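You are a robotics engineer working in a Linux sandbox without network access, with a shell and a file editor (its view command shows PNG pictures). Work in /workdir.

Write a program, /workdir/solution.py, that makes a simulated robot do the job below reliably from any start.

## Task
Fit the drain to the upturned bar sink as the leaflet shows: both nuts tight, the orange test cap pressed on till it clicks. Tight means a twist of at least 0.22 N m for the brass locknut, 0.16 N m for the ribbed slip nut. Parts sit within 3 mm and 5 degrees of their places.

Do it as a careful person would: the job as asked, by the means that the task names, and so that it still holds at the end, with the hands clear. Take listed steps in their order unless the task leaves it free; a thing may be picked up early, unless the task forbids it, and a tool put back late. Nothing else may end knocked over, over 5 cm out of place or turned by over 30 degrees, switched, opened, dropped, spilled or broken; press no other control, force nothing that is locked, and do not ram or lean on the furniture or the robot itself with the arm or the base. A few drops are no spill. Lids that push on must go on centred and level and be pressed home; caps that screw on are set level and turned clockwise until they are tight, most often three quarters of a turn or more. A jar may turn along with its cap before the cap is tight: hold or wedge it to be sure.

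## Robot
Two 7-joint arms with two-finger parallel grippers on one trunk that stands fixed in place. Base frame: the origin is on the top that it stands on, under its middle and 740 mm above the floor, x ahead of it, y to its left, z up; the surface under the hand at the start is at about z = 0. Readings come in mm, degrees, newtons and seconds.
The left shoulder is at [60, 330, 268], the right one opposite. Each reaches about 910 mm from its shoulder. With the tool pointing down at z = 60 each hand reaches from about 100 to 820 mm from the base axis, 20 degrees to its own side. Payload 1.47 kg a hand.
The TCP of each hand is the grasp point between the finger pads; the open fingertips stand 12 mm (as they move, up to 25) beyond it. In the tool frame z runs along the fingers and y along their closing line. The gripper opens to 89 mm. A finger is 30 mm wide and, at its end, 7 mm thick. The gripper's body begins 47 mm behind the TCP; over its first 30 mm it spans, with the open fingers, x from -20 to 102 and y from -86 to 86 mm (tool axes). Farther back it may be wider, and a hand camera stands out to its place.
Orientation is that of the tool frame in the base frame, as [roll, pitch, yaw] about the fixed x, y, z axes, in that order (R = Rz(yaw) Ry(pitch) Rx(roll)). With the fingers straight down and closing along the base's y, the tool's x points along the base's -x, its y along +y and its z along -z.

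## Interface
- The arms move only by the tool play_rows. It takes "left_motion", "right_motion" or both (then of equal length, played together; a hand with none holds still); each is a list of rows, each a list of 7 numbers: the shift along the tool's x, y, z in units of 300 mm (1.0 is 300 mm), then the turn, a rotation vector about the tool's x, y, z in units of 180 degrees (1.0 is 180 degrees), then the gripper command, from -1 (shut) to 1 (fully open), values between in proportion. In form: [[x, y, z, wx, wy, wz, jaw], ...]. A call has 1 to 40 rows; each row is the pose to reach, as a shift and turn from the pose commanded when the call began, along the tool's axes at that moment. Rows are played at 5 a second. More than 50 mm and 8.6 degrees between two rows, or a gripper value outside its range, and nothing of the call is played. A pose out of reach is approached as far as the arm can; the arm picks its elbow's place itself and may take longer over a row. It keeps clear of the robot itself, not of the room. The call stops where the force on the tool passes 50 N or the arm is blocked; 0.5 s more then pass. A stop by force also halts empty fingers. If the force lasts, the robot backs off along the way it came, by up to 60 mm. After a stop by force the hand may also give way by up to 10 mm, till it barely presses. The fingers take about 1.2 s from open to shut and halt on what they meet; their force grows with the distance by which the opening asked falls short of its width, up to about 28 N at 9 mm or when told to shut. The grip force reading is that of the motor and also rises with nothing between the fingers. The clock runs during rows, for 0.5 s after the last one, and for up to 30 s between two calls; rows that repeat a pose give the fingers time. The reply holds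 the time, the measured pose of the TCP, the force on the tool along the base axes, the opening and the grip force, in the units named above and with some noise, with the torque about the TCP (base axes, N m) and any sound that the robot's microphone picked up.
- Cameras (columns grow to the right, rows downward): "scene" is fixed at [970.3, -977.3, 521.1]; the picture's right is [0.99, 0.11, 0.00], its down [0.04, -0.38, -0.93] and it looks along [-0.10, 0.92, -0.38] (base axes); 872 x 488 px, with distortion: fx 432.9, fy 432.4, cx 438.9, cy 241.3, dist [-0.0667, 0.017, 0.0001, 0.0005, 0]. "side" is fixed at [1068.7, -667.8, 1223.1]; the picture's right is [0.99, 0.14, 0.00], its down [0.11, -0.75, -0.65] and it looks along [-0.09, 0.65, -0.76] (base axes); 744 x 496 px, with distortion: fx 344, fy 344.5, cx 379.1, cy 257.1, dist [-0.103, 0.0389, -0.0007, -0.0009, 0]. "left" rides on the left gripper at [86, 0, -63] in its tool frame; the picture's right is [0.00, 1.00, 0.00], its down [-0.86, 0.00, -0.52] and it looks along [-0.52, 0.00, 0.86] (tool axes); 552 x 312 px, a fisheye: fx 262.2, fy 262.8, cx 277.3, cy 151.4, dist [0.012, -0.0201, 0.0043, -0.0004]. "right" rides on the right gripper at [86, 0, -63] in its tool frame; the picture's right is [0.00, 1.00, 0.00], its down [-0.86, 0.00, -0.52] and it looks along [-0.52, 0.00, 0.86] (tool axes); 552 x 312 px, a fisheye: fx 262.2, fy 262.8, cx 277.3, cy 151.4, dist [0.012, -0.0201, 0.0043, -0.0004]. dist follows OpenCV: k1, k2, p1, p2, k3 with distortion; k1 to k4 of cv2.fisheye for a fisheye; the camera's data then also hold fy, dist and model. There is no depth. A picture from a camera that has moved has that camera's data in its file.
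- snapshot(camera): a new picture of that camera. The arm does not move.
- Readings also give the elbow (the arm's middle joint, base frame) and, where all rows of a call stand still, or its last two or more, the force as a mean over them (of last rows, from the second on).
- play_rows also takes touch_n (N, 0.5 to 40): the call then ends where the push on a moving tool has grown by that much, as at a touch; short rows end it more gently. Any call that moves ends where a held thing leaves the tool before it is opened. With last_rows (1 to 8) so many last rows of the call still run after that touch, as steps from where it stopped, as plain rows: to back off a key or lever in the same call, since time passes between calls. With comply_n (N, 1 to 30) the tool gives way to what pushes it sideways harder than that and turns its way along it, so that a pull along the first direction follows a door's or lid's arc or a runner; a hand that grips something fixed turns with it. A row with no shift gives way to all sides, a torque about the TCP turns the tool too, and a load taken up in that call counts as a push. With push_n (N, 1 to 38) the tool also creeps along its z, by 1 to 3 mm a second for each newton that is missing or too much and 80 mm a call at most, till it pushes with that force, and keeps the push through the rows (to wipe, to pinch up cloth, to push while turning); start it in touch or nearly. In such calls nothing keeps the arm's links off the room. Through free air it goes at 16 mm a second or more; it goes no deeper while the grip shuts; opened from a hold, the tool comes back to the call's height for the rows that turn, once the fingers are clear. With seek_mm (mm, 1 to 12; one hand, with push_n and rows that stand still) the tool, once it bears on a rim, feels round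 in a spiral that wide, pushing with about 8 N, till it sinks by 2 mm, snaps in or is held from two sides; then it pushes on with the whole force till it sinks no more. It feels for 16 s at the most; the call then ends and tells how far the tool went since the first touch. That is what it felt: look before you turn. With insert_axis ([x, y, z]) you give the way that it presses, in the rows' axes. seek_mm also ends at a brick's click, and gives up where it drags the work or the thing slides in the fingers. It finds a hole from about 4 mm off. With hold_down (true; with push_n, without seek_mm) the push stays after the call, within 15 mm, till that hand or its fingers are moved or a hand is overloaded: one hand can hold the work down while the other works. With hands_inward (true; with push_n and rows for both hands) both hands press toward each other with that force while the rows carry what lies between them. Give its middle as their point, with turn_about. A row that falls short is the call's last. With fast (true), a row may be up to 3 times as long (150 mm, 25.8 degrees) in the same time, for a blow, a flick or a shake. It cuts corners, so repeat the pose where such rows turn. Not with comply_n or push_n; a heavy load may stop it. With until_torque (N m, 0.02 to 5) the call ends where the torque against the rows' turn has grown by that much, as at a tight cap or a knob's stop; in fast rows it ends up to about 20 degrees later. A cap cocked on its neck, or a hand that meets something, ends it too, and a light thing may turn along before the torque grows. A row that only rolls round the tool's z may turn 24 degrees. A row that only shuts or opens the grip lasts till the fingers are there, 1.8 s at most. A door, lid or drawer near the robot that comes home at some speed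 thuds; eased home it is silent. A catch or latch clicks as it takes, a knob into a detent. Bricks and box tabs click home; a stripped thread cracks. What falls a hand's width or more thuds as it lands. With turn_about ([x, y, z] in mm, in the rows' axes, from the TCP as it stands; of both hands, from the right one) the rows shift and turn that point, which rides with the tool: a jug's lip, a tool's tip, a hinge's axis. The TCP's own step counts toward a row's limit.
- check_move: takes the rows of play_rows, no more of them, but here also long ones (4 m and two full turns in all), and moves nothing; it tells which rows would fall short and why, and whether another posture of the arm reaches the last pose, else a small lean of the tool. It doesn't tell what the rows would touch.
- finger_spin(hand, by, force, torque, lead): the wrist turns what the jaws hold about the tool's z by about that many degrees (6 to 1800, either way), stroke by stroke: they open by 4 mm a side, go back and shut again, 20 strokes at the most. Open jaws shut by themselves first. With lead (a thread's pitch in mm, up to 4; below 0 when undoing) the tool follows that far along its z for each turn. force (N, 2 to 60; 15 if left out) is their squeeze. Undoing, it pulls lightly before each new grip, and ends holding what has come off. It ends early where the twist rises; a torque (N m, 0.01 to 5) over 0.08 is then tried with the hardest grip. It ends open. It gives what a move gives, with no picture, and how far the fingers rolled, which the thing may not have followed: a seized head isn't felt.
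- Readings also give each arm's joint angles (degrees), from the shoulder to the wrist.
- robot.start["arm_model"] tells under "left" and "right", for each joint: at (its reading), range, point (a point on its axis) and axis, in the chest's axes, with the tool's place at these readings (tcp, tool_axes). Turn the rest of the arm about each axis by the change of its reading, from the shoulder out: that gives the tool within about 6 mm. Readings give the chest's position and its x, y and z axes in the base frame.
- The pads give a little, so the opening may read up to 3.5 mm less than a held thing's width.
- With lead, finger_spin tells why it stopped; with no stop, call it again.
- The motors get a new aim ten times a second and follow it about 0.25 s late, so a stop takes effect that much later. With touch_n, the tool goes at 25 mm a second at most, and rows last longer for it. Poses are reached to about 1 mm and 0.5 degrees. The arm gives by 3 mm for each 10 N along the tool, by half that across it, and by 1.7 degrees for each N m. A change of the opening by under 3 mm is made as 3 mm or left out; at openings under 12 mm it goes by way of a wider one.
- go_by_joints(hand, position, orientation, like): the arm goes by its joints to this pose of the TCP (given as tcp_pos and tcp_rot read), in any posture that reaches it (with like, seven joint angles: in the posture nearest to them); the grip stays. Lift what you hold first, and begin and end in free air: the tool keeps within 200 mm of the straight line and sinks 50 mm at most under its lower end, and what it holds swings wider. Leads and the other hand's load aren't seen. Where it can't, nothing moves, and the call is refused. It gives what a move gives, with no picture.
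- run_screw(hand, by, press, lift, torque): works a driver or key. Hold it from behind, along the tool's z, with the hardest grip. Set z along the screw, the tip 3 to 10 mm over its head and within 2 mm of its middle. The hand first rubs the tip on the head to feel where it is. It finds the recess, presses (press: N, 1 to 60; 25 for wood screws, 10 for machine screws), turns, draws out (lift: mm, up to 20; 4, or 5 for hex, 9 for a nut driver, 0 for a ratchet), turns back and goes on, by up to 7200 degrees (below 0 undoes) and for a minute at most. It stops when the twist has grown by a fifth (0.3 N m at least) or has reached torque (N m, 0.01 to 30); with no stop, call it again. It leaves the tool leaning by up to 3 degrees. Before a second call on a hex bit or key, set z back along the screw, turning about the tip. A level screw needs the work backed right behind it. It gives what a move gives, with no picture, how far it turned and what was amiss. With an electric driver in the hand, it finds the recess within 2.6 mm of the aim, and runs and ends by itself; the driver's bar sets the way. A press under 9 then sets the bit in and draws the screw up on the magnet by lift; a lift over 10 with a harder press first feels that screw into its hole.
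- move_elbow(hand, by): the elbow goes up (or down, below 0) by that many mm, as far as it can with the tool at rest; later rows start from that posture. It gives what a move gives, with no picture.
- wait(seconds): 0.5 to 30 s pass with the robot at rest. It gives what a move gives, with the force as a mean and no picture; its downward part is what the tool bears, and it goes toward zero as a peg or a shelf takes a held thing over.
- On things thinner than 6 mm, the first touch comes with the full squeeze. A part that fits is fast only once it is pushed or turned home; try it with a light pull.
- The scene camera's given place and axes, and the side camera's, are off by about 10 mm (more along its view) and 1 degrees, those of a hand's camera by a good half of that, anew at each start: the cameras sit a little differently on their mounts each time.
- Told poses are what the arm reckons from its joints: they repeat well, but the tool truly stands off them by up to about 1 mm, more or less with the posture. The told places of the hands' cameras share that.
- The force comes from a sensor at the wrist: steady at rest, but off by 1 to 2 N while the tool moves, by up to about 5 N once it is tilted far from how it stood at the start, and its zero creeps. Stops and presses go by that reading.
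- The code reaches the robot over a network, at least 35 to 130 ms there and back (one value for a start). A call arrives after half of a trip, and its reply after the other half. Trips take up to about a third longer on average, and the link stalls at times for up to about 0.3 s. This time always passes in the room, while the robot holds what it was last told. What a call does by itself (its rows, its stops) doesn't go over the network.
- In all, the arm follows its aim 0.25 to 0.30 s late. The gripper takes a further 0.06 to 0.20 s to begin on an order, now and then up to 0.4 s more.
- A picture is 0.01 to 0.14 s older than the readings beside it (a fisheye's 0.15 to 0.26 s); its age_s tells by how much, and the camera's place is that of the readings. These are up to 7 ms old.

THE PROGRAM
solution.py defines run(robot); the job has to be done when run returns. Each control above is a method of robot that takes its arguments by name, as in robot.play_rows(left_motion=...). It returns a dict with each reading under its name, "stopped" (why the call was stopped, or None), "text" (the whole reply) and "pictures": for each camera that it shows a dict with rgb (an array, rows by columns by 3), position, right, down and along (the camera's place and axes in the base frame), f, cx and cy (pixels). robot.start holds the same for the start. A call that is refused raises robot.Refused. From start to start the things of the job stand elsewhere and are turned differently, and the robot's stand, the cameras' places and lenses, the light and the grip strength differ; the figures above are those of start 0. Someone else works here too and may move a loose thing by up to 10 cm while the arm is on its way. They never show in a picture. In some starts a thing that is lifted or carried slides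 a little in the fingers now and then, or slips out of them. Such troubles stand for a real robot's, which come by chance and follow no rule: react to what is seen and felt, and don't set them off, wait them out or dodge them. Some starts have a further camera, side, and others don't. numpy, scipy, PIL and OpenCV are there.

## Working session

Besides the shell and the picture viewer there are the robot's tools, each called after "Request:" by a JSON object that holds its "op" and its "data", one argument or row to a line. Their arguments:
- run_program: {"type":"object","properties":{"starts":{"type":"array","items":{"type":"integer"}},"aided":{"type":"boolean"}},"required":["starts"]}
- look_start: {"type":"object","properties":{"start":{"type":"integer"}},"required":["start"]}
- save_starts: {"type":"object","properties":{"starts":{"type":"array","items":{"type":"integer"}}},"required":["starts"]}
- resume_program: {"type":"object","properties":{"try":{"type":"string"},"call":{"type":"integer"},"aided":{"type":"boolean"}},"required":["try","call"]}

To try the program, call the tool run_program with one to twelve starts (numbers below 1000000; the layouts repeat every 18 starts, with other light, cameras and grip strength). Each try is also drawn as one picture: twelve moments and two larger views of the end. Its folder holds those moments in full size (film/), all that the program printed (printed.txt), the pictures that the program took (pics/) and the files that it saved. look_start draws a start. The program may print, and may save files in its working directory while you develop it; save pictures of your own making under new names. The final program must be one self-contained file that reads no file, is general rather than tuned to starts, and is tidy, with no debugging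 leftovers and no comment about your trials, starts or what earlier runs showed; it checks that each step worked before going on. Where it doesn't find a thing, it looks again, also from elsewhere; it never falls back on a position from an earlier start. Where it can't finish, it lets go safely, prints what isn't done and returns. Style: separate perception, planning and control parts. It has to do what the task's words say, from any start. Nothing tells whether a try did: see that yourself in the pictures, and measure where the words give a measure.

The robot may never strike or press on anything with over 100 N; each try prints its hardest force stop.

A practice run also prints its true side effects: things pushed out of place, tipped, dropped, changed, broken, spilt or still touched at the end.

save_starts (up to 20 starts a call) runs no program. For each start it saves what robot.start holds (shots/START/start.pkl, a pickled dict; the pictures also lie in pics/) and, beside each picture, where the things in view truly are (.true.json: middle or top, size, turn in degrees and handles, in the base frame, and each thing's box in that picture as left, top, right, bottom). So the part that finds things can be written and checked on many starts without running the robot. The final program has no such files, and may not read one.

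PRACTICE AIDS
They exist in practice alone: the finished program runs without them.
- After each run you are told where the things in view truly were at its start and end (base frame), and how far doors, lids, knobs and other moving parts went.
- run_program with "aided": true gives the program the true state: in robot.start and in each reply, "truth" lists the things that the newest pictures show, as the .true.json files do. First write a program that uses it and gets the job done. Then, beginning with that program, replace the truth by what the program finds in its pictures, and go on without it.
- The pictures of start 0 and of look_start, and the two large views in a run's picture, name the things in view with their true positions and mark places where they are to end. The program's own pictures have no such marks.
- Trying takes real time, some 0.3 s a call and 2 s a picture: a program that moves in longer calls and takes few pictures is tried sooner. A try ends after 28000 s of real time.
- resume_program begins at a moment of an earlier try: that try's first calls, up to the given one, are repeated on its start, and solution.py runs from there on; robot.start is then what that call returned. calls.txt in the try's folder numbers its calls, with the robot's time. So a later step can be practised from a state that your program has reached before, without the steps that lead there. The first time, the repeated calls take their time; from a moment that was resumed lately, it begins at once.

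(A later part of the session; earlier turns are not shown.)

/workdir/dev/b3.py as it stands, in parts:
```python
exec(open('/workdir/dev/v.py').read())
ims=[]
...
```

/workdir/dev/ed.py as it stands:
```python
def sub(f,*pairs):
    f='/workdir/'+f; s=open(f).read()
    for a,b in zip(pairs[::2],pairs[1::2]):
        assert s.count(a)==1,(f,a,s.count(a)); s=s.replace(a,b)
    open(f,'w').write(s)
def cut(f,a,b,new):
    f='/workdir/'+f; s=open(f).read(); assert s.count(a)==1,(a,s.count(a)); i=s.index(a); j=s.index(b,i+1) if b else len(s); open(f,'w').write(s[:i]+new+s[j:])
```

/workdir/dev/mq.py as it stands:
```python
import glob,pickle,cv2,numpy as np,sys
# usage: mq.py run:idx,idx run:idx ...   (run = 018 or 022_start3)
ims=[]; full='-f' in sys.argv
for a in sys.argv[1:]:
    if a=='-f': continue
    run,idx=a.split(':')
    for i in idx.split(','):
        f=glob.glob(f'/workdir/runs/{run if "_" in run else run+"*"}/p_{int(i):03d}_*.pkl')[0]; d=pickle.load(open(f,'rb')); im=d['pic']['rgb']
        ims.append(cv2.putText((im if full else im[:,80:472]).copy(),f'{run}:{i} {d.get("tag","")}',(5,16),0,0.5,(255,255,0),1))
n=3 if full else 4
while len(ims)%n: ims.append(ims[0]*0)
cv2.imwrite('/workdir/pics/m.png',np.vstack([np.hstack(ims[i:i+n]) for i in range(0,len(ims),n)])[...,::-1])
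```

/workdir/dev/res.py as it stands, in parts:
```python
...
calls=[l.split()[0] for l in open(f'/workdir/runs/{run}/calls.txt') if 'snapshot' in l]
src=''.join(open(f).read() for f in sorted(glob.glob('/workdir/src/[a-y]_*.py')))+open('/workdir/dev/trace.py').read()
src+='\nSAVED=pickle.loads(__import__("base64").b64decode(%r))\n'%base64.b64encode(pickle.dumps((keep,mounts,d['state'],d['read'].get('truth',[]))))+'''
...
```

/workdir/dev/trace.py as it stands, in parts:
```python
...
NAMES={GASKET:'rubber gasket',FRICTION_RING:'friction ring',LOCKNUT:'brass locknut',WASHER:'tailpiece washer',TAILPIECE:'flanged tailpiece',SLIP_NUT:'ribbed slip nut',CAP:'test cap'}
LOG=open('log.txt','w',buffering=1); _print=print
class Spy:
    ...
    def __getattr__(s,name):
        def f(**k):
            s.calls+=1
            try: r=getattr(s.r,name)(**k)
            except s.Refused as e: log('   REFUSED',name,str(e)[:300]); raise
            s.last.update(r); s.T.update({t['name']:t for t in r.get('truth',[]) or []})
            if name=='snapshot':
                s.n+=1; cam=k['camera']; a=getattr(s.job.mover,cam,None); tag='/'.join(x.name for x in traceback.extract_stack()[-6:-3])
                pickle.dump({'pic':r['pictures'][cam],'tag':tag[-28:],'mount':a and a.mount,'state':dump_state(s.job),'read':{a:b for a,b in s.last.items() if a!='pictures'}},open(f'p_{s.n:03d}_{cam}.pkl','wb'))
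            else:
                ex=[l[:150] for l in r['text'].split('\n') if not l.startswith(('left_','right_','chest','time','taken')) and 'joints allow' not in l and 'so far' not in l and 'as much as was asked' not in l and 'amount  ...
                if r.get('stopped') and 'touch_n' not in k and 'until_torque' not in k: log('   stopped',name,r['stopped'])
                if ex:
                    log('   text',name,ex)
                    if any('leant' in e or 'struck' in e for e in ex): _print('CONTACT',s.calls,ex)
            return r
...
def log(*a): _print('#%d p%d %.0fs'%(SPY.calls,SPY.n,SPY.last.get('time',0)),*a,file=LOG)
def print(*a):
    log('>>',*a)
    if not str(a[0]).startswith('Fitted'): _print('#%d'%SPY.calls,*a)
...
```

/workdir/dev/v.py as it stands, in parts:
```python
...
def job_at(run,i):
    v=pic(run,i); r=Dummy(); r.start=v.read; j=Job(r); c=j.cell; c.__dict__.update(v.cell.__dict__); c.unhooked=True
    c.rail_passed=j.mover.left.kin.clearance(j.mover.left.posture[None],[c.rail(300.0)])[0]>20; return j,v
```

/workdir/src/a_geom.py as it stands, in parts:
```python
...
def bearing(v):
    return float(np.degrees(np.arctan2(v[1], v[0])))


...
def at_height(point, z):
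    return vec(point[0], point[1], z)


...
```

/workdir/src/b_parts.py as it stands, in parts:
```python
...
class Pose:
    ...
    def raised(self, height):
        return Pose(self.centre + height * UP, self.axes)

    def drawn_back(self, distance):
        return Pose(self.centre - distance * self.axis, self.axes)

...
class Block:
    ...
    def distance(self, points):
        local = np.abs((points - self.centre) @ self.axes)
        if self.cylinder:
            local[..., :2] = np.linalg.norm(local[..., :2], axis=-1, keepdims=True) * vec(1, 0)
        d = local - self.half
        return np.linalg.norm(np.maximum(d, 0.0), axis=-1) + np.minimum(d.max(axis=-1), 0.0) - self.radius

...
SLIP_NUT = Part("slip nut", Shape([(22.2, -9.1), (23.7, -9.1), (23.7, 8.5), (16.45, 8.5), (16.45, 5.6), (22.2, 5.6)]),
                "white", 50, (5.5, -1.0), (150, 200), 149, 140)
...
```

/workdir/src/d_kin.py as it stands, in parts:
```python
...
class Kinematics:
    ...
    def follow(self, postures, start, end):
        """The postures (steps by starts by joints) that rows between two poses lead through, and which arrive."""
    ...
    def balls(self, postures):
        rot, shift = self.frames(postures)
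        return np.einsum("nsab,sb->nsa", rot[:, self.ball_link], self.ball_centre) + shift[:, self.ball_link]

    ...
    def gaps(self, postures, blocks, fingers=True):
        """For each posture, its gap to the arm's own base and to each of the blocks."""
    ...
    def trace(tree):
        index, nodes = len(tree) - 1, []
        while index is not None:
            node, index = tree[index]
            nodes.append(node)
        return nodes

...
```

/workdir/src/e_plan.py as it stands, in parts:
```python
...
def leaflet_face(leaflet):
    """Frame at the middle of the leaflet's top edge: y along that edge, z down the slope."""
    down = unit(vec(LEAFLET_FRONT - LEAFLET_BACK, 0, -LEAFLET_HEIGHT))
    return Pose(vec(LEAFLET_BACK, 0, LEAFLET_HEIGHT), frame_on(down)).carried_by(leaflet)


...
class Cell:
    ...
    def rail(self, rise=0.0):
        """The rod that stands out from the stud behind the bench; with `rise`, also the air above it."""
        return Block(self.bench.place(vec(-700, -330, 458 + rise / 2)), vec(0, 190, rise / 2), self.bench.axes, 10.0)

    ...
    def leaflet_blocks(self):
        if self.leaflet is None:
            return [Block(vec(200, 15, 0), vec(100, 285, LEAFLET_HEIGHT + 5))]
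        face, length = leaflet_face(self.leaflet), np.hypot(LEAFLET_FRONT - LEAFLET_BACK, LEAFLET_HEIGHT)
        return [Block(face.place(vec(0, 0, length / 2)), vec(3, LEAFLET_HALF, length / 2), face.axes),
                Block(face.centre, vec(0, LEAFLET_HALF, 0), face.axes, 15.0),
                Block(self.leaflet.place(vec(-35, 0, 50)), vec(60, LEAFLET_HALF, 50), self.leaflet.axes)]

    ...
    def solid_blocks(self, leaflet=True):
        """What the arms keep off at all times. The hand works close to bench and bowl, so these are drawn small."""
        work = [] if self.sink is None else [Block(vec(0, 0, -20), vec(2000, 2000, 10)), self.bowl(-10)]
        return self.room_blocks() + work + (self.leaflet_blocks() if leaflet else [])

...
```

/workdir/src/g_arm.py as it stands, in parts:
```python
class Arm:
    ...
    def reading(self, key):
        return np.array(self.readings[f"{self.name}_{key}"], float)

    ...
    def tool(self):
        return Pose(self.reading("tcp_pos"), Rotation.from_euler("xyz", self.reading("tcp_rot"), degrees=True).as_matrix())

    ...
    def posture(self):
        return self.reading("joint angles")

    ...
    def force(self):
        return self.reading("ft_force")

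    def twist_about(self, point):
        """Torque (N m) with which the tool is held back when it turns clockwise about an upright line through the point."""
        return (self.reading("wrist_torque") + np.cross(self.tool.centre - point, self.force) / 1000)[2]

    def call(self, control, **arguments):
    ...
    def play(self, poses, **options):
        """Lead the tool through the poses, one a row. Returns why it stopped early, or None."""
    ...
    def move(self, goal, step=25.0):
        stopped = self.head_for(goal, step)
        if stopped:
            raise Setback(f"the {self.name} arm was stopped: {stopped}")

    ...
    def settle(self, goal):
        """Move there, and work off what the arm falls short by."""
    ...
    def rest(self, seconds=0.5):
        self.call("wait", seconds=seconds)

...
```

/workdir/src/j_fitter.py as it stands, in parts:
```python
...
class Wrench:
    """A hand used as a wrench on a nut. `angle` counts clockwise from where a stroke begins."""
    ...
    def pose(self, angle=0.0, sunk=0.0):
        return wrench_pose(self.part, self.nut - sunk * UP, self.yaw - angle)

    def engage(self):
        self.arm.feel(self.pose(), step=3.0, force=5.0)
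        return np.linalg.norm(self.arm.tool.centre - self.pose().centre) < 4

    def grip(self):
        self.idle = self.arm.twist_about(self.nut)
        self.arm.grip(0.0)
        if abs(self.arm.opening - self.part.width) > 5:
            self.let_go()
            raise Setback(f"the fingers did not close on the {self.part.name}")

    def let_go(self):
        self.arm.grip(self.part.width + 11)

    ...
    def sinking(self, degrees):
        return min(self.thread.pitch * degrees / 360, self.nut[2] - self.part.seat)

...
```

```bash
cd /workdir; sed -n '/^#374 p43/,$p' runs/037_start92/log.txt | grep -v "twist \|sight_stack" | awk '!/advance/ || (n++%3==0)' | cut -c1-150 | head -90; grep -h "advance" runs/037_start9[056]/log.txt | awk '$8 ~ /z14/' | cut -c1-100 | head -24
```

```text
#374 p43 576s grip left [496.5 131.4 160.3] F[ 0.3 -1.1  1.3] w49.6 idle -0.03 
#375 p43 580s advance 77 turned 77 z148.5 tw 0.04 F[ 2.9 -2.1  0.6] 
#378 p43 582s advance 81 turned 81 z148.5 tw 0.13 F[ 2.  -3.3  4.6] 
#381 p43 585s advance 86 turned 86 z148.5 tw 0.17 F[ 2.7 -3.   4.2] 
#384 p43 588s advance 90 turned 90 z148.5 tw 0.20 F[ 1.6 -2.4  4.2] 
#387 p43 590s advance 95 turned 95 z148.4 tw 0.26 F[ 3.7 -4.3  3.3] 
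#391 p43 594s advance 99 turned 99 z148.4 tw 0.23 F[ 3.6 -4.5  3.5] 
#396 p43 599s advance 104 turned 104 z148.4 tw 0.29 F[-0.2 -4.2  4.3] 
#399 p43 602s tighten True 
#405 p44 611s sight_on_stack slip nut [491.  123.6 148. ] t0.7 y-23 s=1.61| err [-0.   1.6  0. ] t0 y-119.0 
#410 p44 618s start left c3/0 q[-143  -39  147   59   24  106   10] [575.6 123.5 260.7] t160.0 y0 
#413 p45 620s sight_on_stack slip nut [491.7 122.9 148.1] t0.5 y-23 s=1.54| err [0.7 0.9 0.1] t0 y-119.0 
#413 p45 620s screw_down False [4s]
#413 p45 620s >> Setback: the slip nut is not tight on its seat.
#418 p45 628s start left c7/0 q[-153  -32  147   70   40  113   39] [488.6 114.5 159.6] t142.0 y-110 
#426 p46 639s feel False left [498.7 129.5 159.7] F[ 1.1 -0.9  0.9] w60.9 short 0.4 
#427 p46 641s grip left [498.4 129.5 159.7] F[ 1.1 -0.8  1. ] w50.5 idle -0.11 
#429 p46 645s advance 64 turned 64 z147.7 tw 0.26 F[ 2.1 -2.6  4.2] 
#434 p46 650s advance 69 turned 69 z147.7 tw 0.28 F[ 2.6 -2.8  4.5] 
#439 p46 655s tighten True 
#445 p47 664s sight_on_stack slip nut [491.3 123.3 147.5] t0.5 y-9 s=1.66| err [ 0.3  0.3 -0.5] t0 y169.0 
#449 p47 670s start left c2/0 q[-146  -38  154   59   20  105   12] [575.8 123.3 260.7] t160.0 y0 
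#452 p48 672s sight_on_stack slip nut [491.4 123.2 147.1] t1.3 y-9 s=1.58| err [ 0.4  0.2 -0.9] t0 y169.0 
#452 p48 672s screw_down False [4s]
#452 p48 672s >> Setback: the slip nut is not tight on its seat.
#456 p48 679s start left c6/0 q[-153  -32  147   71   40  113   39] [488.4 114.7 158.6] t142.0 y-110 
#461 p49 688s feel False left [498.5 129.2 158.4] F[ 1.1 -1.   1.1] w61.5 short 0.4 
#462 p49 690s grip left [498.4 129.4 158.5] F[ 1.3 -0.9  1.8] w49.9 idle -0.11 
#463 p49 694s advance 66 turned 66 z146.7 tw 0.22 F[ 3.1 -1.3  0.8] 
#468 p49 698s advance 70 turned 70 z146.6 tw 0.30 F[ 1.8 -2.3  4.7] 
#471 p49 702s tighten True 
#477 p50 710s sight_on_stack slip nut [491.3 123.6 147. ] t0.4 y-9 s=1.63| err [1.3 0.6 0. ] t0 y99.0 
#482 p50 717s start left c2/0 q[-146  -38  154   59   20  105   12] [575.8 123.6 260.7] t160.0 y0 
#485 p51 719s sight_on_stack slip nut [491.2 123.5 147.3] t0.2 y-9 s=1.56| err [1.2 0.5 0.3] t0 y99.0 
#485 p51 719s screw_down False [4s]
#485 p51 719s >> Setback: the slip nut is not tight on its seat.
#486 p51 722s park True right 
#487 p51 723s park True left 
#489 p51 728s start right c3/0 q[ 68  32 -32  44   0  90  43] [508.1 123.5 463.1] t156.0 y0 
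#493 p52 734s start right c4/0 q[ 53  30 -25  45  32  92 -52] [491.2 140.4 463.1] t156.0 y90 
#495 p53 735s find_sink ([489.1 122.  140. ] t0.0 y68, 0.78) 
#496 p53 738s start right c2/0 q[ 52  39 -15  55   9  87  40] [522.1 122.  273.8] t180.0 y0 
#500 p54 745s park True right 
#501 p54 747s start left c14/0 q[-147  -17  142   93   41   97   51] [489.8 113.1 158.9] t142.0 y-90 
#507 p55 757s feel False left [495.8 132.3 158.6] F[ 0.  -0.5  1.1] w61.2 short 0.3 
#508 p55 759s grip left [495.4 132.6 158.6] F[ 0.1 -0.5  1.5] w50.5 idle 0.02 
#510 p55 764s advance 94 turned 94 z146.8 tw 0.22 F[-0.4 -2.3  4.7] 
#513 p55 767s advance 99 turned 99 z146.8 tw 0.27 F[ 0.2 -2.   6.5] 
#519 p55 773s advance 103 turned 103 z146.7 tw 0.22 F[ 0.  -1.8  5.6] 
#523 p55 777s advance 108 turned 108 z146.7 tw 0.26 F[-0.2 -2.1  5.3] 
#528 p55 782s advance 112 turned 112 z146.7 tw 0.27 F[-0.6 -2.   5.8] 
#533 p55 786s advance 117 turned 117 z146.6 tw 0.32 F[-0.4 -2.   5.7] 
#539 p55 792s advance 121 turned 121 z146.6 tw 0.28 F[-0.3 -1.7  5.3] 
#544 p55 798s tighten True 
#550 p56 808s sight_on_stack slip nut [490.3 125.  146.4] t0.5 y-42 s=1.56| err [0.3 1.  0.4] t0 y-20.0 
#556 p56 815s start left c3/0 q[-143  -39  147   60   23  106   10] [574.9 125.  260.7] t160.0 y0 
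#559 p57 818s sight_on_stack slip nut [490.9 124.6 146.1] t1.2 y-42 s=1.58| err [0.9 0.6 0.1] t0 y-20.0 
#559 p57 818s screw_down False [5s]
#559 p57 818s >> Setback: the slip nut is not tight on its seat.
#564 p57 825s start left c6/0 q[-153  -32  146   71   40  113   38] [487.9 116.1 157.7] t142.0 y-110 
#572 p58 837s feel False left [497.6 130.7 157.7] F[ 1.  -0.5  1.3] w60.9 short 0.3 
#573 p58 838s grip left [497.6 130.8 157.8] F[ 1.1 -0.9  0.9] w50.8 idle -0.08 
#574 p58 842s advance 80 turned 80 z145.7 tw 0.29 F[ 2.9 -1.5  0.5] 
#576 p58 844s tighten True 
#582 p59 853s sight_on_stack slip nut [490.5 125.2 146. ] t0.5 y-19 s=1.60| err [ 0.5  1.2 -0. ] t0 y-102.0 
#589 p59 862s start left c2/0 q[-146  -38  154   60   20  105   12] [575.  125.2 260.7] t160.0 y0 
#592 p60 864s sight_on_stack slip nut [491.  125.  145.8] t0.8 y-19 s=1.54| err [ 1.   1.  -0.2] t0 y-102.0 
#592 p60 864s screw_down False [4s]
#592 p60 864s >> Setback: the slip nut is not tight on its seat.
#596 p60 870s start left c6/0 q[-153  -32  146   71   40  113   38] [488.  116.6 157.3] t142.0 y-110 
#604 p61 882s feel False left [498.  131.3 157.4] F[ 1.  -1.1  1.1] w61.2 short 0.2 
#605 p61 884s grip left [497.9 131.7 157.4] F[ 1.  -0.6  1.1] w50.5 idle -0.11 
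#607 p61 888s advance 67 turned 67 z145.4 tw 0.28 F[ 1.8 -3.   4.5] 
#613 p61 894s advance 71 turned 71 z145.3 tw 0.27 F[ 2.4 -2.9  4.6] 
#614 p61 895s tighten True 
#620 p62 904s sight_on_stack slip nut [490.3 125.7 145.2] t0.7 y-9 s=1.62| err [0.3 0.7 0.2] t0 y-173.0 
#627 p62 912s start left c2/0 q[-146  -38  154   60   20  105   12] [574.9 125.7 260.7] t160.0 y0 
#630 p63 914s sight_on_stack slip nut [490.6 125.5 142.3] t1.0 y-9 s=1.39| err [ 0.6  0.5 -2.7] t0 y-173.0 
#630 p63 914s screw_down True [4s]
#630 p63 914s >> Fitted: slip nut.
#632 p63 920s start left c18/16 q[-133  -24  132  113   -1   44   78] [626.9 394.2  37.3] t160.4 y76 
#635 p64 923s sight_again test cap [632.7 413.1  10.5] t2.3 y-0 s=1.62| err [-1.3  1.1  0.5] t0 y178.0 
#635 p64 923s look_closer [632.7 413.1  10.5] t2.3 y-0 
#635 p64 923s nearby_grasp opt c14 [632.3 408.9  29.2] t167.3 y75 
#641 p65 930s sight_again test cap [633.1 412.9   9.7] t0.0 y-0 s=1.67| err [-0.9  0.9 -0.3] t0 y178.0 
#641 p65 930s look_closer [633.1 412.9   9.7] t0.0 y-0 
#641 p65 930s nearby_grasp opt c14 [632.1 409.1  28.1] t168.0 y75 
#643 p65 936s feel False left [632.6 409.5  28.3] F[ 0.8 -0.2  0. ] w54.5 short 0.6 
#648 p66 942s sight_held test cap from [-0.6 -0.  18.9] ax12.0 to [-0.4 -0.  18.4] t168.5 y75 s=1.65 ax11.4 | err [ 0.6 -0.7  0.1] t0 
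#652 p66 951s start left c10/0 q[-137  -10  158   91    8   90 -160] [493.9 125.7 228.1] t168.5 y180 
#432 p48 633s advance 120 turned 120 z148.3 tw -0.02 F[1.9 2.9 0.5] 
#436 p48 645s advance 120 turned 240 z147.6 tw 0.01 F[2.6 3.7 0.4] 
#440 p48 658s advance 120 turned 360 z146.8 tw -0.01 F[0.2 2.8 0.7] 
#444 p48 670s advance 120 turned 480 z146.1 tw 0.04 F[1.5 3.  0.6] 
#448 p48 682s advance 120 turned 600 z145.4 tw 0.02 F[1.1 3.1 0.4] 
#452 p48 694s advance 120 turned 720 z144.7 tw 0.06 F[0.  2.7 0.2] 
#456 p48 706s advance 120 turned 840 z144.0 tw -0.10 F[-0.3  3.   0.2] 
#460 p48 719s advance 120 turned 960 z143.3 tw 0.04 F[0.2 2.7 0.2] 
#464 p48 731s advance 120 turned 1080 z142.5 tw 0.02 F[0.1 2.8 0.3] 
#468 p48 743s advance 120 turned 1200 z141.8 tw 0.06 F[0.7 3.1 1.3] 
#472 p48 755s advance 120 turned 1320 z141.1 tw 0.02 F[-1.6  3.2  0. ] 
#476 p48 767s advance 119 turned 1439 z140.4 tw -0.08 F[-0.2  1.2  0.4] 
#477 p48 768s advance 121 turned 1441 z140.4 tw 0.26 F[-2.   1.2  5.3] 
#479 p48 770s advance 122 turned 1442 z140.4 tw 0.29 F[-0.5  0.8  4.1] 
#481 p48 772s advance 124 turned 1444 z140.4 tw 0.26 F[-2.4  1.1  4.6] 
#483 p48 774s advance 125 turned 1445 z140.4 tw 0.31 F[-2.7  1.   4.3] 
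#485 p48 775s advance 127 turned 1447 z140.4 tw 0.59 F[-1.5  0.2  5. ] 
#379 p45 582s advance 90 turned 90 z148.5 tw -0.02 F[-3.   0.5  2.1] 
#383 p45 593s advance 90 turned 180 z147.9 tw 0.01 F[-3.6 -0.6  0.8] 
#387 p45 603s advance 90 turned 270 z147.4 tw -0.05 F[-1.2 -1.2  0.1] 
#391 p45 613s advance 90 turned 360 z146.9 tw -0.04 F[-0.2  1.3  0.4] 
#395 p45 623s advance 90 turned 450 z146.3 tw 0.01 F[-0.4 -2.3  0.5] 
#399 p45 634s advance 90 turned 540 z145.8 tw -0.02 F[-0.3 -1.5  0.8] 
#403 p45 644s advance 90 turned 630 z145.2 tw 0.10 F[ 0.2 -2.7  0.5] 
```

```bash
cd /workdir; python dev/mq.py 037_start92:42,43,44,45,47,48,50,51; ls runs/037_start92; tail -5 runs/037_start92/printed.txt
```

```text
calls.txt
film
film.png
log.txt
p_001_right.pkl
p_002_right.pkl
p_003_right.pkl
p_004_right.pkl
p_005_right.pkl
p_006_right.pkl
p_007_left.pkl
p_008_left.pkl
p_009_left.pkl
p_010_left.pkl
p_011_right.pkl
p_012_right.pkl
p_013_right.pkl
p_014_right.pkl
p_015_right.pkl
p_016_right.pkl
p_017_right.pkl
p_018_right.pkl
p_019_right.pkl
p_020_right.pkl
p_021_right.pkl
p_022_right.pkl
p_023_right.pkl
p_024_right.pkl
p_025_right.pkl
p_026_right.pkl
p_027_right.pkl
p_028_right.pkl
p_029_right.pkl
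p_030_right.pkl
p_031_right.pkl
p_032_right.pkl
p_033_left.pkl
p_034_left.pkl
p_035_left.pkl
p_036_left.pkl
p_037_left.pkl
p_038_left.pkl
p_039_left.pkl
p_040_left.pkl
p_041_left.pkl
p_042_left.pkl
p_043_left.pkl
p_044_left.pkl
p_045_left.pkl
p_046_left.pkl
p_047_left.pkl
p_048_left.pkl
p_049_left.pkl
p_050_left.pkl
p_051_left.pkl
p_052_right.pkl
p_053_right.pkl
p_054_right.pkl
p_055_left.pkl
p_056_left.pkl
p_057_left.pkl
p_058_left.pkl
p_059_left.pkl
p_060_left.pkl
p_061_left.pkl
p_062_left.pkl
p_063_left.pkl
p_064_left.pkl
p_065_left.pkl
p_066_left.pkl
p_067_left.pkl
p_068_left.pkl
p_069_right.pkl
pics
printed.txt
solution.py
#452 Setback: the slip nut is not tight on its seat.
#485 Setback: the slip nut is not tight on its seat.
#559 Setback: the slip nut is not tight on its seat.
#592 Setback: the slip nut is not tight on its seat.
done 7/7, 69 pictures, cpu 106s, wall 2279s
```

View /workdir/pics/m.png

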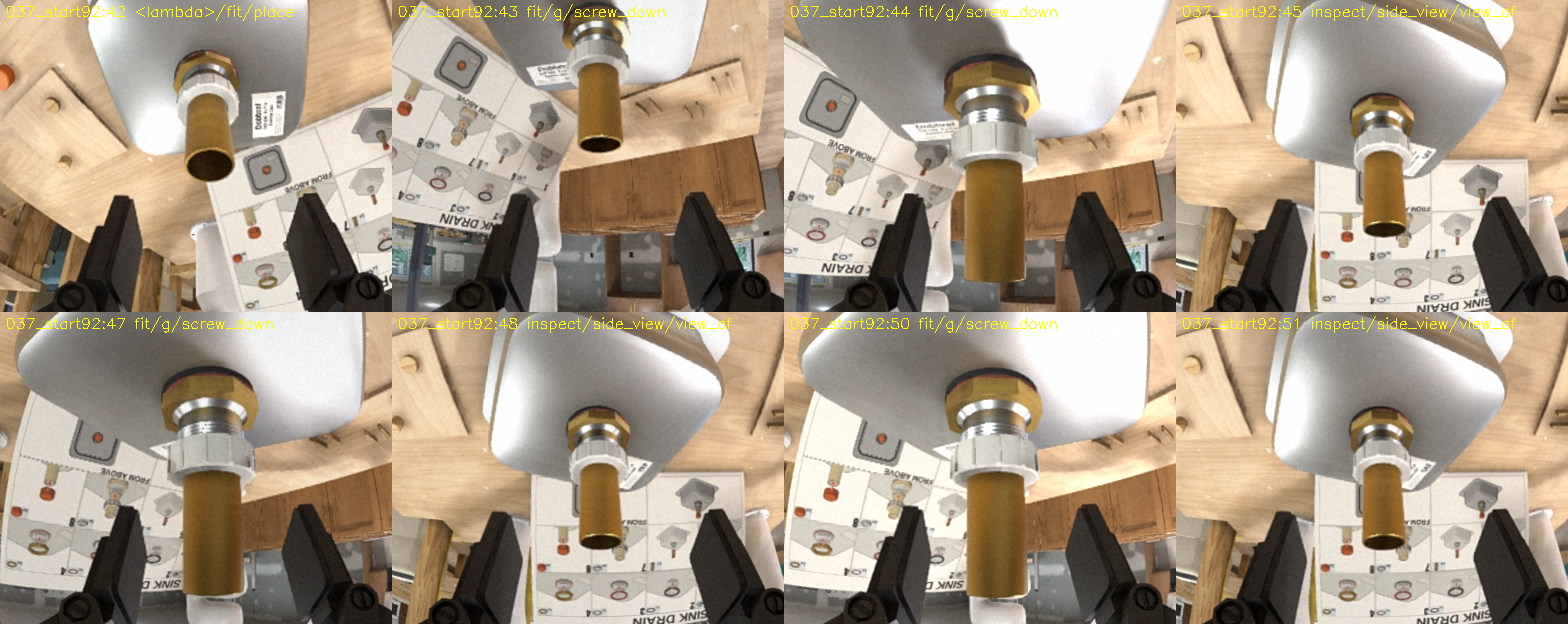

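```bash
cd /workdir; cat > dev/t1.py <<'E'
def go(job,a):
    c=job.cell; a.asked_opening=61.0; nut=at_height(c.sink.centre,149); w=Wrench(a,SLIP_NUT,nut,-90.0)
    a.settle(w.pose().drawn_back(55)); w.engage()
    def line(tag,ang):
        a.rest(); t=a.tool; T=a.reading('wrist_torque')
        log(tag,ang,'tw %.2f'%a.twist_about(nut),'F',a.force,'Ft',a.force@t.axes,'Tt x100',100*T@t.axes,'q',a.posture.round())
    for ang in range(0,131,10):
        a.move(w.pose(ang)); line('open',ang)
    for ang in range(120,-1,-20):
        a.move(w.pose(ang)); line('back',ang)
    w.grip()
    for ang in range(0,131,10):
        a.move(w.pose(ang,w.sinking(ang))); line('shut',ang)
    w.let_go(); line('open',130)
E
python dev/res.py 037_start92 43 dev/t1.py
```

```text
call 371
```

Request:
{"op": "resume_program", "data": {
  "try": "037_start92",
  "call": 371,
  "aided": true
}}

```text
start 92: the program crashed; ended at 597 s after 21 calls; force stops 0; side effects: drain tailpiece is still touched; picture: runs/038_start92/film.png
truly, at the start (base frame, mm): upturned bar sink middle [493.0, 123.0, 70.0], turned -21.0 degrees; rubber gasket middle [604.0, -173.0, 23.0], turned 96.0 degrees; friction ring middle [532.0, -251.0, 22.0], turned 96.0 degrees; tailpiece washer middle [373.0, 339.0, 6.0], turned 138.0 degrees; flanged tailpiece middle [350.0, 439.0, 38.0], turned -62.0 degrees; brass locknut middle [445.0, -190.0, 27.0], turned 96.0 degrees; ribbed slip nut middle [554.0, 548.0, 9.0], turned 114.0 degrees; test cap middle [634.0, 412.0, 10.0], turned 178.0 degrees; leaflet middle [197.0, 28.0, 133.0], turned 90.0 degrees
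truly, at the end (base frame, mm): upturned bar sink middle [491.0, 121.0, 70.0], turned -21.0 degrees; rubber gasket middle [491.0, 123.0, 102.0], turned 1.0 degrees; friction ring middle [491.0, 121.0, 105.0], turned 29.0 degrees; tailpiece washer middle [492.0, 120.0, 142.0], turned 124.0 degrees; flanged tailpiece middle [493.0, 121.0, 180.0], turned -176.0 degrees; brass locknut middle [491.0, 121.0, 111.0], turned 17.0 degrees; ribbed slip nut middle [491.0, 121.0, 149.0], turned -12.0 degrees; test cap middle [634.0, 412.0, 10.0], turned 178.0 degrees; leaflet middle [194.0, 27.0, 133.0], turned 90.0 degrees; pipe board middle [490.0, 410.0, 15.0], turned 90.0 degrees; ring board middle [528.0, -216.0, 11.0], turned 96.0 degrees
CONTACT 21 ['the left upper arm leant on something, up to 25 N', 'stopped in row 2 (left hand): the arm was blocked (upper arm on something outside); the commanded pose is now the measured one']
Traceback (most recent call last):
  File "solution.py", line 2469, in run
    def run(robot): go(*restore(robot))
                    ~~^^^^^^^^^^^^^^^^^
  File "solution.py", line 2477, in go
    a.move(w.pose(ang)); line('open',ang)
    ~~~~~~^^^^^^^^^^^^^
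  File "solution.py", line 1604, in move
    raise Setback(f"the {self.name} arm was stopped: {stopped}")
<run_path>.Setback: the left arm was stopped: stopped in row 2 (left hand): the arm was blocked (upper arm on something outside); the commanded pose is now the measured one
```

```bash
cd /workdir; cut -c1-220 runs/038_start92/log.txt; for r in 95 103; do grep -B6 -A3 "leant" runs/037_start$r/log.txt | cut -c1-200; done
```

```text
#4 p0 578s feel False left [491.8 112.6 160.7] F[ 2.4 -0.9 -0.2] w61.2 short 0.4 
#6 p0 580s open 0 tw 0.24 F [ 2.2 -0.7 -0.5] Ft [ 0.9 -2.2 -0. ] Tt x100 [-35.6 -13.   -0.1] q [-112.  -28.  147.   99.  -16.   80.  -49.]
#8 p0 583s open 10 tw 0.23 F [ 2.  -0.7 -0.6] Ft [ 0.6 -2.1  0.3] Tt x100 [-35.   -9.3   0.7] q [-111.  -24.  148.  105.  -22.   74.  -53.]
#10 p0 585s open 20 tw 0.20 F [ 1.6 -0.8 -0.3] Ft [ 0.3 -1.8  0.1] Tt x100 [-29.4  -5.3   0.2] q [-109.  -19.  148.  112.  -28.   68.  -56.]
#12 p0 587s open 30 tw 0.12 F [ 1.1 -0.2 -0.4] Ft [-0.1 -1.1  0.5] Tt x100 [-18.7   1.9   0.7] q [-107.  -14.  147.  118.  -34.   62.  -60.]
#14 p0 589s open 40 tw 0.11 F [ 0.7 -0.7 -0.6] Ft [ 0.4 -1.   0.4] Tt x100 [-16.5  -4.6   0.2] q [-105.  -10.  146.  124.  -41.   56.  -63.]
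#16 p0 591s open 50 tw 0.08 F [ 0.  -0.8 -0.7] Ft [ 0.8 -0.6  0.2] Tt x100 [-11.8 -10.5   0.3] q [-104.   -5.  144.  130.  -48.   50.  -67.]
#18 p0 594s open 60 tw 0.06 F [-0.5 -0.9 -0.7] Ft [ 1.1 -0.5  0. ] Tt x100 [-10.2 -13.9   0.3] q [-104.   -0.  142.  135.  -55.   44.  -71.]
#20 p0 596s open 70 tw 0.08 F [-0.6 -0.9 -0.6] Ft [ 1.1 -0.6 -0.1] Tt x100 [-11.3 -13.8  -0.1] q [-104.    4.  140.  139.  -63.   37.  -75.]
#21 p0 597s    stopped play_rows stopped in row 2 (left hand): the arm was blocked (upper arm on something outside); the commanded pose is now the measured one
#21 p0 597s    text play_rows ['the left upper arm leant on something, up to 25 N', 'stopped in row 2 (left hand): the arm was blocked (upper arm on something outside); the commanded pose is now the measured one']
#317 p38 482s start left c5/0 q[-110  -34  165   72  -36   98  -62] [506.5  14.7 209. ] t129.8 y-120 
#319 p39 483s sight_held tailpiece from [15.2  0.1 30.9] ax-43.8 to [14.3  0.3 31.3] t130.4 y90 s=1.58 ax-43.4 | err [0.1 0.6 0.6] t1 
#319 p39 483s sight_stack [511.7  28.5 140. ] t0.0 y71 s=0.50| err [-0.3  0.5  0. ] t0 y161.0 
#326 p39 492s feel True left [504.6  15.6 211.2] F[0.6 0.3 0.8] w31.5 short 2.6 
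#326 p39 492s lower True 
#328 p39 496s    stopped play_rows stopped in row 4 (left hand): the arm was blocked (upper arm on something outside); the commanded pose is now the measured one
#328 p39 496s    text play_rows ['the left upper arm leant on something, up to 49 N', 'stopped in row 4 (left hand): the arm was blocked (upper arm on something outside); the commanded pose is now the
#328 p39 496s >> Setback: the left arm was stopped: stopped in row 4 (left hand): the arm was blocked (upper arm on something outside); the commanded pose is now the measured one.
#330 p39 498s >> Fitted: tailpiece.
#336 p39 506s start left c5/0 q[-161  -29  144   98   17   57 -142] [633.3 455.2  30.2] t176.5 y-120 
#398 p48 618s nearby_grasp opt c11 [392.1 426.2  26.7] t168.0 y28 
#404 p49 626s sight_again slip nut [389.2 424.3   9.1] t0.0 y0 s=1.50| err [1.2 0.3 0.1] t0 y-25.0 
#404 p49 626s look_closer [389.  424.4   9.1] t0.0 y0 
#404 p49 626s nearby_grasp opt c11 [392.3 426.1  26.7] t168.0 y28 
#409 p49 635s feel False left [391.9 425.5  27. ] F[-0.4 -0.8 -0.3] w64.9 short 0.6 
#412 p49 641s    stopped play_rows stopped in row 2 (left hand): the arm was blocked (upper arm on something outside); the commanded pose is now the measured one
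#412 p49 641s    text play_rows ['the left upper arm leant on something, up to 51 N', 'stopped in row 2 (left hand): the arm was blocked (upper arm on something outside); the commanded pose is now the
#412 p49 641s >> Setback: the left arm was stopped: stopped in row 2 (left hand): the arm was blocked (upper arm on something outside); the commanded pose is now the measured one.
#418 p49 650s park True right 
#422 p49 657s start left c6/0 q[-136  -24  164   73   12   95   29] [500.9  12.4 180.6] t168.0 y0 
```

```bash
cd /workdir; sed -n '326,329p' runs/037_start95/calls.txt | cut -c1-400; ls runs/037_start95/film | head -3; cat > dev/b4.py <<'E'
exec(open('/workdir/dev/v.py').read())
def rep(run,i):
    j,v=job_at(run,i); a=j.mover.left; c=j.cell
    names=['pole','rail','stud','lamp','floor','bowl','face','top','foot','self']
    g=a.kin.gaps(a.posture[None],c.solid_blocks())[0]
    print(run,i,a.posture,a.tool.centre,{n:round(x) for n,x in zip(names,g) if x<99},'rail_passed',c.rail_passed,'bench',c.bench.centre,'leaflet',c.leaflet.centre,bearing(c.leaflet.axes[:,0])); return j,a
j,a=rep('037_start95',39)
c=j.cell
for goal in (a.tool.drawn_back(80),a.tool.raised(80)):
    tr,good=a.kin.follow(a.posture[None],a.tool,goal); print(tr[:,0].round(),good); print(a.kin.gaps(tr[:,0],c.solid_blocks()).round())
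rep('037_start103',48); j,a=rep('037_start103',49); c=j.cell
for goal in (a.tool.drawn_back(-50),a.tool.drawn_back(25)):
    tr,good=a.kin.follow(a.posture[None],a.tool,goal); print(tr[:,0].round(),good); print(a.kin.gaps(tr[:,0],c.solid_blocks()).round())
E
python dev/b4.py; grep -A12 "start left" runs/037_start103/log.txt | sed -n '/p47/,/p49/p' | head -5 | cut -c1-150
```

```text
326 492.5 s play_rows
327 493.7 s play_rows
328 495.9 s play_rows
329 496.9 s play_rows
00_0s.png
01_43s.png
02_76s.png
037_start95 39 [-107.5  -34.8  161.7   72.3  -34.1   97.8  -62.3] [471.5 -46.4 276.6] {'rail': 41, 'face': 53, 'top': 39} rail_passed True bench [699.62 654.62  -0.  ] leaflet [191.48  23.08   0.  ] -0.7678901888598101
[[-107.  -37.  162.   67.  -34.  101.  -63.]
 [-106.  -39.  162.   61.  -33.  105.  -65.]
 [-106.  -43.  162.   54.  -33.  109.  -67.]
 [-106.  -47.  162.   44.  -32.  114.  -69.]] [ True]
[[100.  43. 100. 100. 100. 100.  49.  35. 100. 100.]
 [100.  45. 100. 100. 100. 100.  45.  31. 100. 100.]
 [100.  50. 100. 100. 100. 100.  40.  26. 100. 100.]
 [100.  58. 100. 100. 100. 100.  32.  18. 100. 100.]]
[[-107.  -35.  161.   70.  -34.  100.  -64.]
 [-107.  -35.  161.   67.  -35.  102.  -66.]
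 [-108.  -35.  161.   63.  -35.  105.  -68.]
 [-108.  -36.  161.   59.  -35.  107.  -71.]] [ True]
[[100.  41. 100. 100. 100. 100.  53.  39. 100. 100.]
 [100.  41. 100. 100. 100. 100.  53.  39. 100. 100.]
 [100.  42. 100. 100. 100. 100.  53.  38. 100. 100.]
 [100.  43. 100. 100. 100. 100.  52.  37. 100. 100.]]
037_start103 48 [-137.2  -17.4  117.9  119.9   14.3   73.8    1.1] [440.1 433.7 137.7] {'rail': 44, 'face': 49, 'top': 36} rail_passed True bench [702.99 654.08   0.  ] leaflet [193.38  68.39   0.  ] -2.173928918551831
037_start103 49 [-128.6   -5.9  111.1  140.6   10.    49.6    2.5] [400.7 430.7  75.5] {'rail': 16, 'floor': 24, 'face': 45, 'top': 31, 'self': 90} rail_passed False bench [702.99 654.08   0.  ] leaflet [193.38  68.39   0.  ] -2.173928918551831
[[-131.  -12.  115.  142.   18.   46.   -4.]
 [-135.  -17.  120.  143.   25.   43.   -9.]] [ True]
[[100.  29. 100. 100.  -0. 100.  46.  33. 100.  85.]
 [100.  42. 100. 100. -25. 100.  48.  35. 100.  83.]]
[[-125.    1.  108.  139.    1.   53.    9.]] [ True]
[[100.   1.  45. 100.  49. 100.  43.  30. 100.  96.]]
#395 p47 616s start left c27/25 q[-142  -15  124  120   11   73    4] [400.1 421.5  30.3] t159.1 y30 [3s]
#398 p48 618s sight_again slip nut [388.7 424.4   9.1] t0.0 y-0 s=1.48| err [0.7 0.4 0.1] t0 y-25.0 
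#398 p48 618s look_closer [388.8 424.4   9.1] t0.0 y-0 
#398 p48 618s nearby_grasp opt c11 [392.1 426.2  26.7] t168.0 y28 
#404 p49 626s sight_again slip nut [389.2 424.3   9.1] t0.0 y0 s=1.50| err [1.2 0.3 0.1] t0 y-25.0 
```

```bash
cd /workdir; python - <<'E'
exec(open('dev/ed.py').read())
sub('dev/trace.py','''            if name=='snapshot':
''','''            pickle.dump((s.calls,name,k,{a:b for a,b in r.items() if a not in('pictures','truth')}),CALLS); CALLS.flush()
            if name=='snapshot':
''',"LOG=open(","CALLS=open('calls.pkl','wb'); LOG=open(")
E
cat > dev/t1.py <<'E'
def go(job,a):
    c=job.cell; a.asked_opening=47.0; job.fitter.grasp=None
    def line(tag,pred=None): log(tag,a.tool.centre,'q',a.posture,'pred',pred,'gaps',a.kin.gaps(a.posture[None],c.solid_blocks())[0].round()[[1,2,6,7]])
    def mv(goal,tag,step=25):
        pred=a.kin.follow(a.posture[None],a.tool,goal)[0][-1,0]; a.move(goal,step); line(tag,pred)
    line('start')
    a.play([a.aim]*10); line('still')
    for i in range(3): mv(a.aim.drawn_back(12),'back')
    for i in range(3): mv(a.aim.raised(15),'up')
    a.play([a.aim]*10); line('still')
    for k in range(2):
        mv(a.aim.raised(40),'up'); mv(a.aim.raised(-40),'down')
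    mv(a.aim.raised(40),'upslow',2); mv(a.aim.raised(-40),'downslow',2)
    for by in (-10,-10,10):
        r=a.call('move_elbow',hand='left',by=by); line('elbow %d %s'%(by,r['left_elbow']))
    for k in range(2):
        mv(a.aim.raised(40),'up'); mv(a.aim.raised(-40),'down')
E
python dev/res.py 037_start95 39 dev/t1.py
```

```text
call 319
```

Request:
{"op": "resume_program", "data": {
  "try": "037_start95",
  "call": 327,
  "aided": true
}}

```text
start 95: the program crashed; ended at 502 s after 7 calls; force stops 0; side effects: none; picture: runs/039_start95/film.png
truly, at the start (base frame, mm): upturned bar sink middle [512.0, 29.0, 70.0], turned 161.0 degrees; rubber gasket middle [559.0, -259.0, 23.0], turned 82.0 degrees; friction ring middle [470.0, -317.0, 22.0], turned 82.0 degrees; tailpiece washer middle [386.0, 319.0, 11.0], turned 130.0 degrees; flanged tailpiece middle [549.0, 218.0, 17.0], turned -5.0 degrees; brass locknut middle [401.0, -237.0, 27.0], turned 82.0 degrees; ribbed slip nut middle [635.0, 463.0, 9.0], turned 164.0 degrees; test cap middle [467.0, 263.0, 16.0], turned -70.0 degrees; leaflet middle [192.0, 26.0, 133.0], turned 89.0 degrees; ring board middle [475.0, -283.0, 11.0], turned 82.0 degrees; pipe board middle [490.0, 360.0, 15.0], turned 90.0 degrees
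truly, at the end (base frame, mm): upturned bar sink middle [512.0, 28.0, 70.0], turned 161.0 degrees; rubber gasket middle [513.0, 27.0, 102.0], turned 7.0 degrees; friction ring middle [512.0, 28.0, 105.0], turned 0.0 degrees; tailpiece washer middle [513.0, 29.0, 141.0], turned 31.0 degrees; flanged tailpiece middle [513.0, 28.0, 180.0], turned 143.0 degrees; brass locknut middle [512.0, 28.0, 111.0], turned 158.0 degrees; ribbed slip nut middle [635.0, 463.0, 9.0], turned 164.0 degrees; test cap middle [467.0, 263.0, 16.0], turned -70.0 degrees; leaflet middle [193.0, 26.0, 133.0], turned 89.0 degrees; ring board middle [475.0, -283.0, 11.0], turned 82.0 degrees
CONTACT 5 ['the left upper arm leant on something, up to 15 N']
CONTACT 6 ['the left upper arm leant on something, up to 41 N']
CONTACT 7 ['the left upper arm leant on something, up to 57 N', 'stopped in row 1 (left hand): the arm was blocked (upper arm on something outside); the commanded pose is now the measured one']
Traceback (most recent call last):
  File "solution.py", line 2470, in run
    def run(robot): go(*restore(robot))
                    ~~^^^^^^^^^^^^^^^^^
  File "solution.py", line 2479, in go
    for i in range(3): mv(a.aim.raised(15),'up')
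                       ~~^^^^^^^^^^^^^^^^^^^^^^^
  File "solution.py", line 2475, in mv
    pred=a.kin.follow(a.posture[None],a.tool,goal)[0][-1,0]; a.move(goal,step); line(tag,pred)
                                                             ~~~~~~^^^^^^^^^^^
  File "solution.py", line 1604, in move
    raise Setback(f"the {self.name} arm was stopped: {stopped}")
<run_path>.Setback: the left arm was stopped: stopped in row 1 (left hand): the arm was blocked (upper arm on something outside); the commanded pose is now the measured one
```

```bash
cd /workdir; cut -c1-220 runs/039_start95/log.txt
```

```text
#0 p0 494s start [504.7  15.5 211. ] q [-101.   -31.8  147.    91.8  -30.7   79.5  -61.9] pred None gaps [ 26. 100.  50.  36.]
#1 p0 496s still [504.7  15.5 211. ] q [-101.   -31.8  147.    91.8  -30.7   79.5  -61.9] pred None gaps [ 26. 100.  50.  36.]
#2 p0 497s back [499.8   8.3 218.4] q [-100.3  -32.   146.9   90.3  -30.2   81.1  -62.3] pred [-100.6  -32.1  147.2   89.9  -30.2   81.3  -62.3] gaps [ 25. 100.  49.  35.]
#3 p0 498s back [495.6   0.6 226.4] q [-99.7 -32.4 146.8  88.4 -29.6  82.9 -62.8] pred [-100.   -32.5  147.1   88.1  -29.7   83.   -62.7] gaps [ 24. 100.  48.  33.]
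#4 p0 499s back [490.4  -7.9 233.9] q [-99.1 -32.9 146.8  86.5 -29.1  84.6 -63.2] pred [-99.4 -32.9 147.   86.2 -29.1  84.7 -63.2] gaps [ 24. 100.  46.  32.]
#5 p0 500s    text play_rows ['the left upper arm leant on something, up to 15 N']
#5 p0 500s up [491.4  -7.2 250.1] q [-98.7 -32.2 146.   85.2 -29.1  86.  -64.4] pred [-99.1 -32.3 146.5  84.9 -29.2  86.3 -64.4] gaps [ 22. 100.  46.  32.]
#6 p0 500s    text play_rows ['the left upper arm leant on something, up to 41 N']
#6 p0 500s up [493.4  -3.8 263.1] q [-98.5 -31.9 145.1  83.8 -29.1  87.6 -65.7] pred [-98.6 -31.8 145.8  83.4 -29.2  87.8 -65.6] gaps [ 22. 100.  46.  32.]
#7 p0 502s    stopped play_rows stopped in row 1 (left hand): the arm was blocked (upper arm on something outside); the commanded pose is now the measured one
#7 p0 502s    text play_rows ['the left upper arm leant on something, up to 57 N', 'stopped in row 1 (left hand): the arm was blocked (upper arm on something outside); the commanded pose is now the measured one']
```

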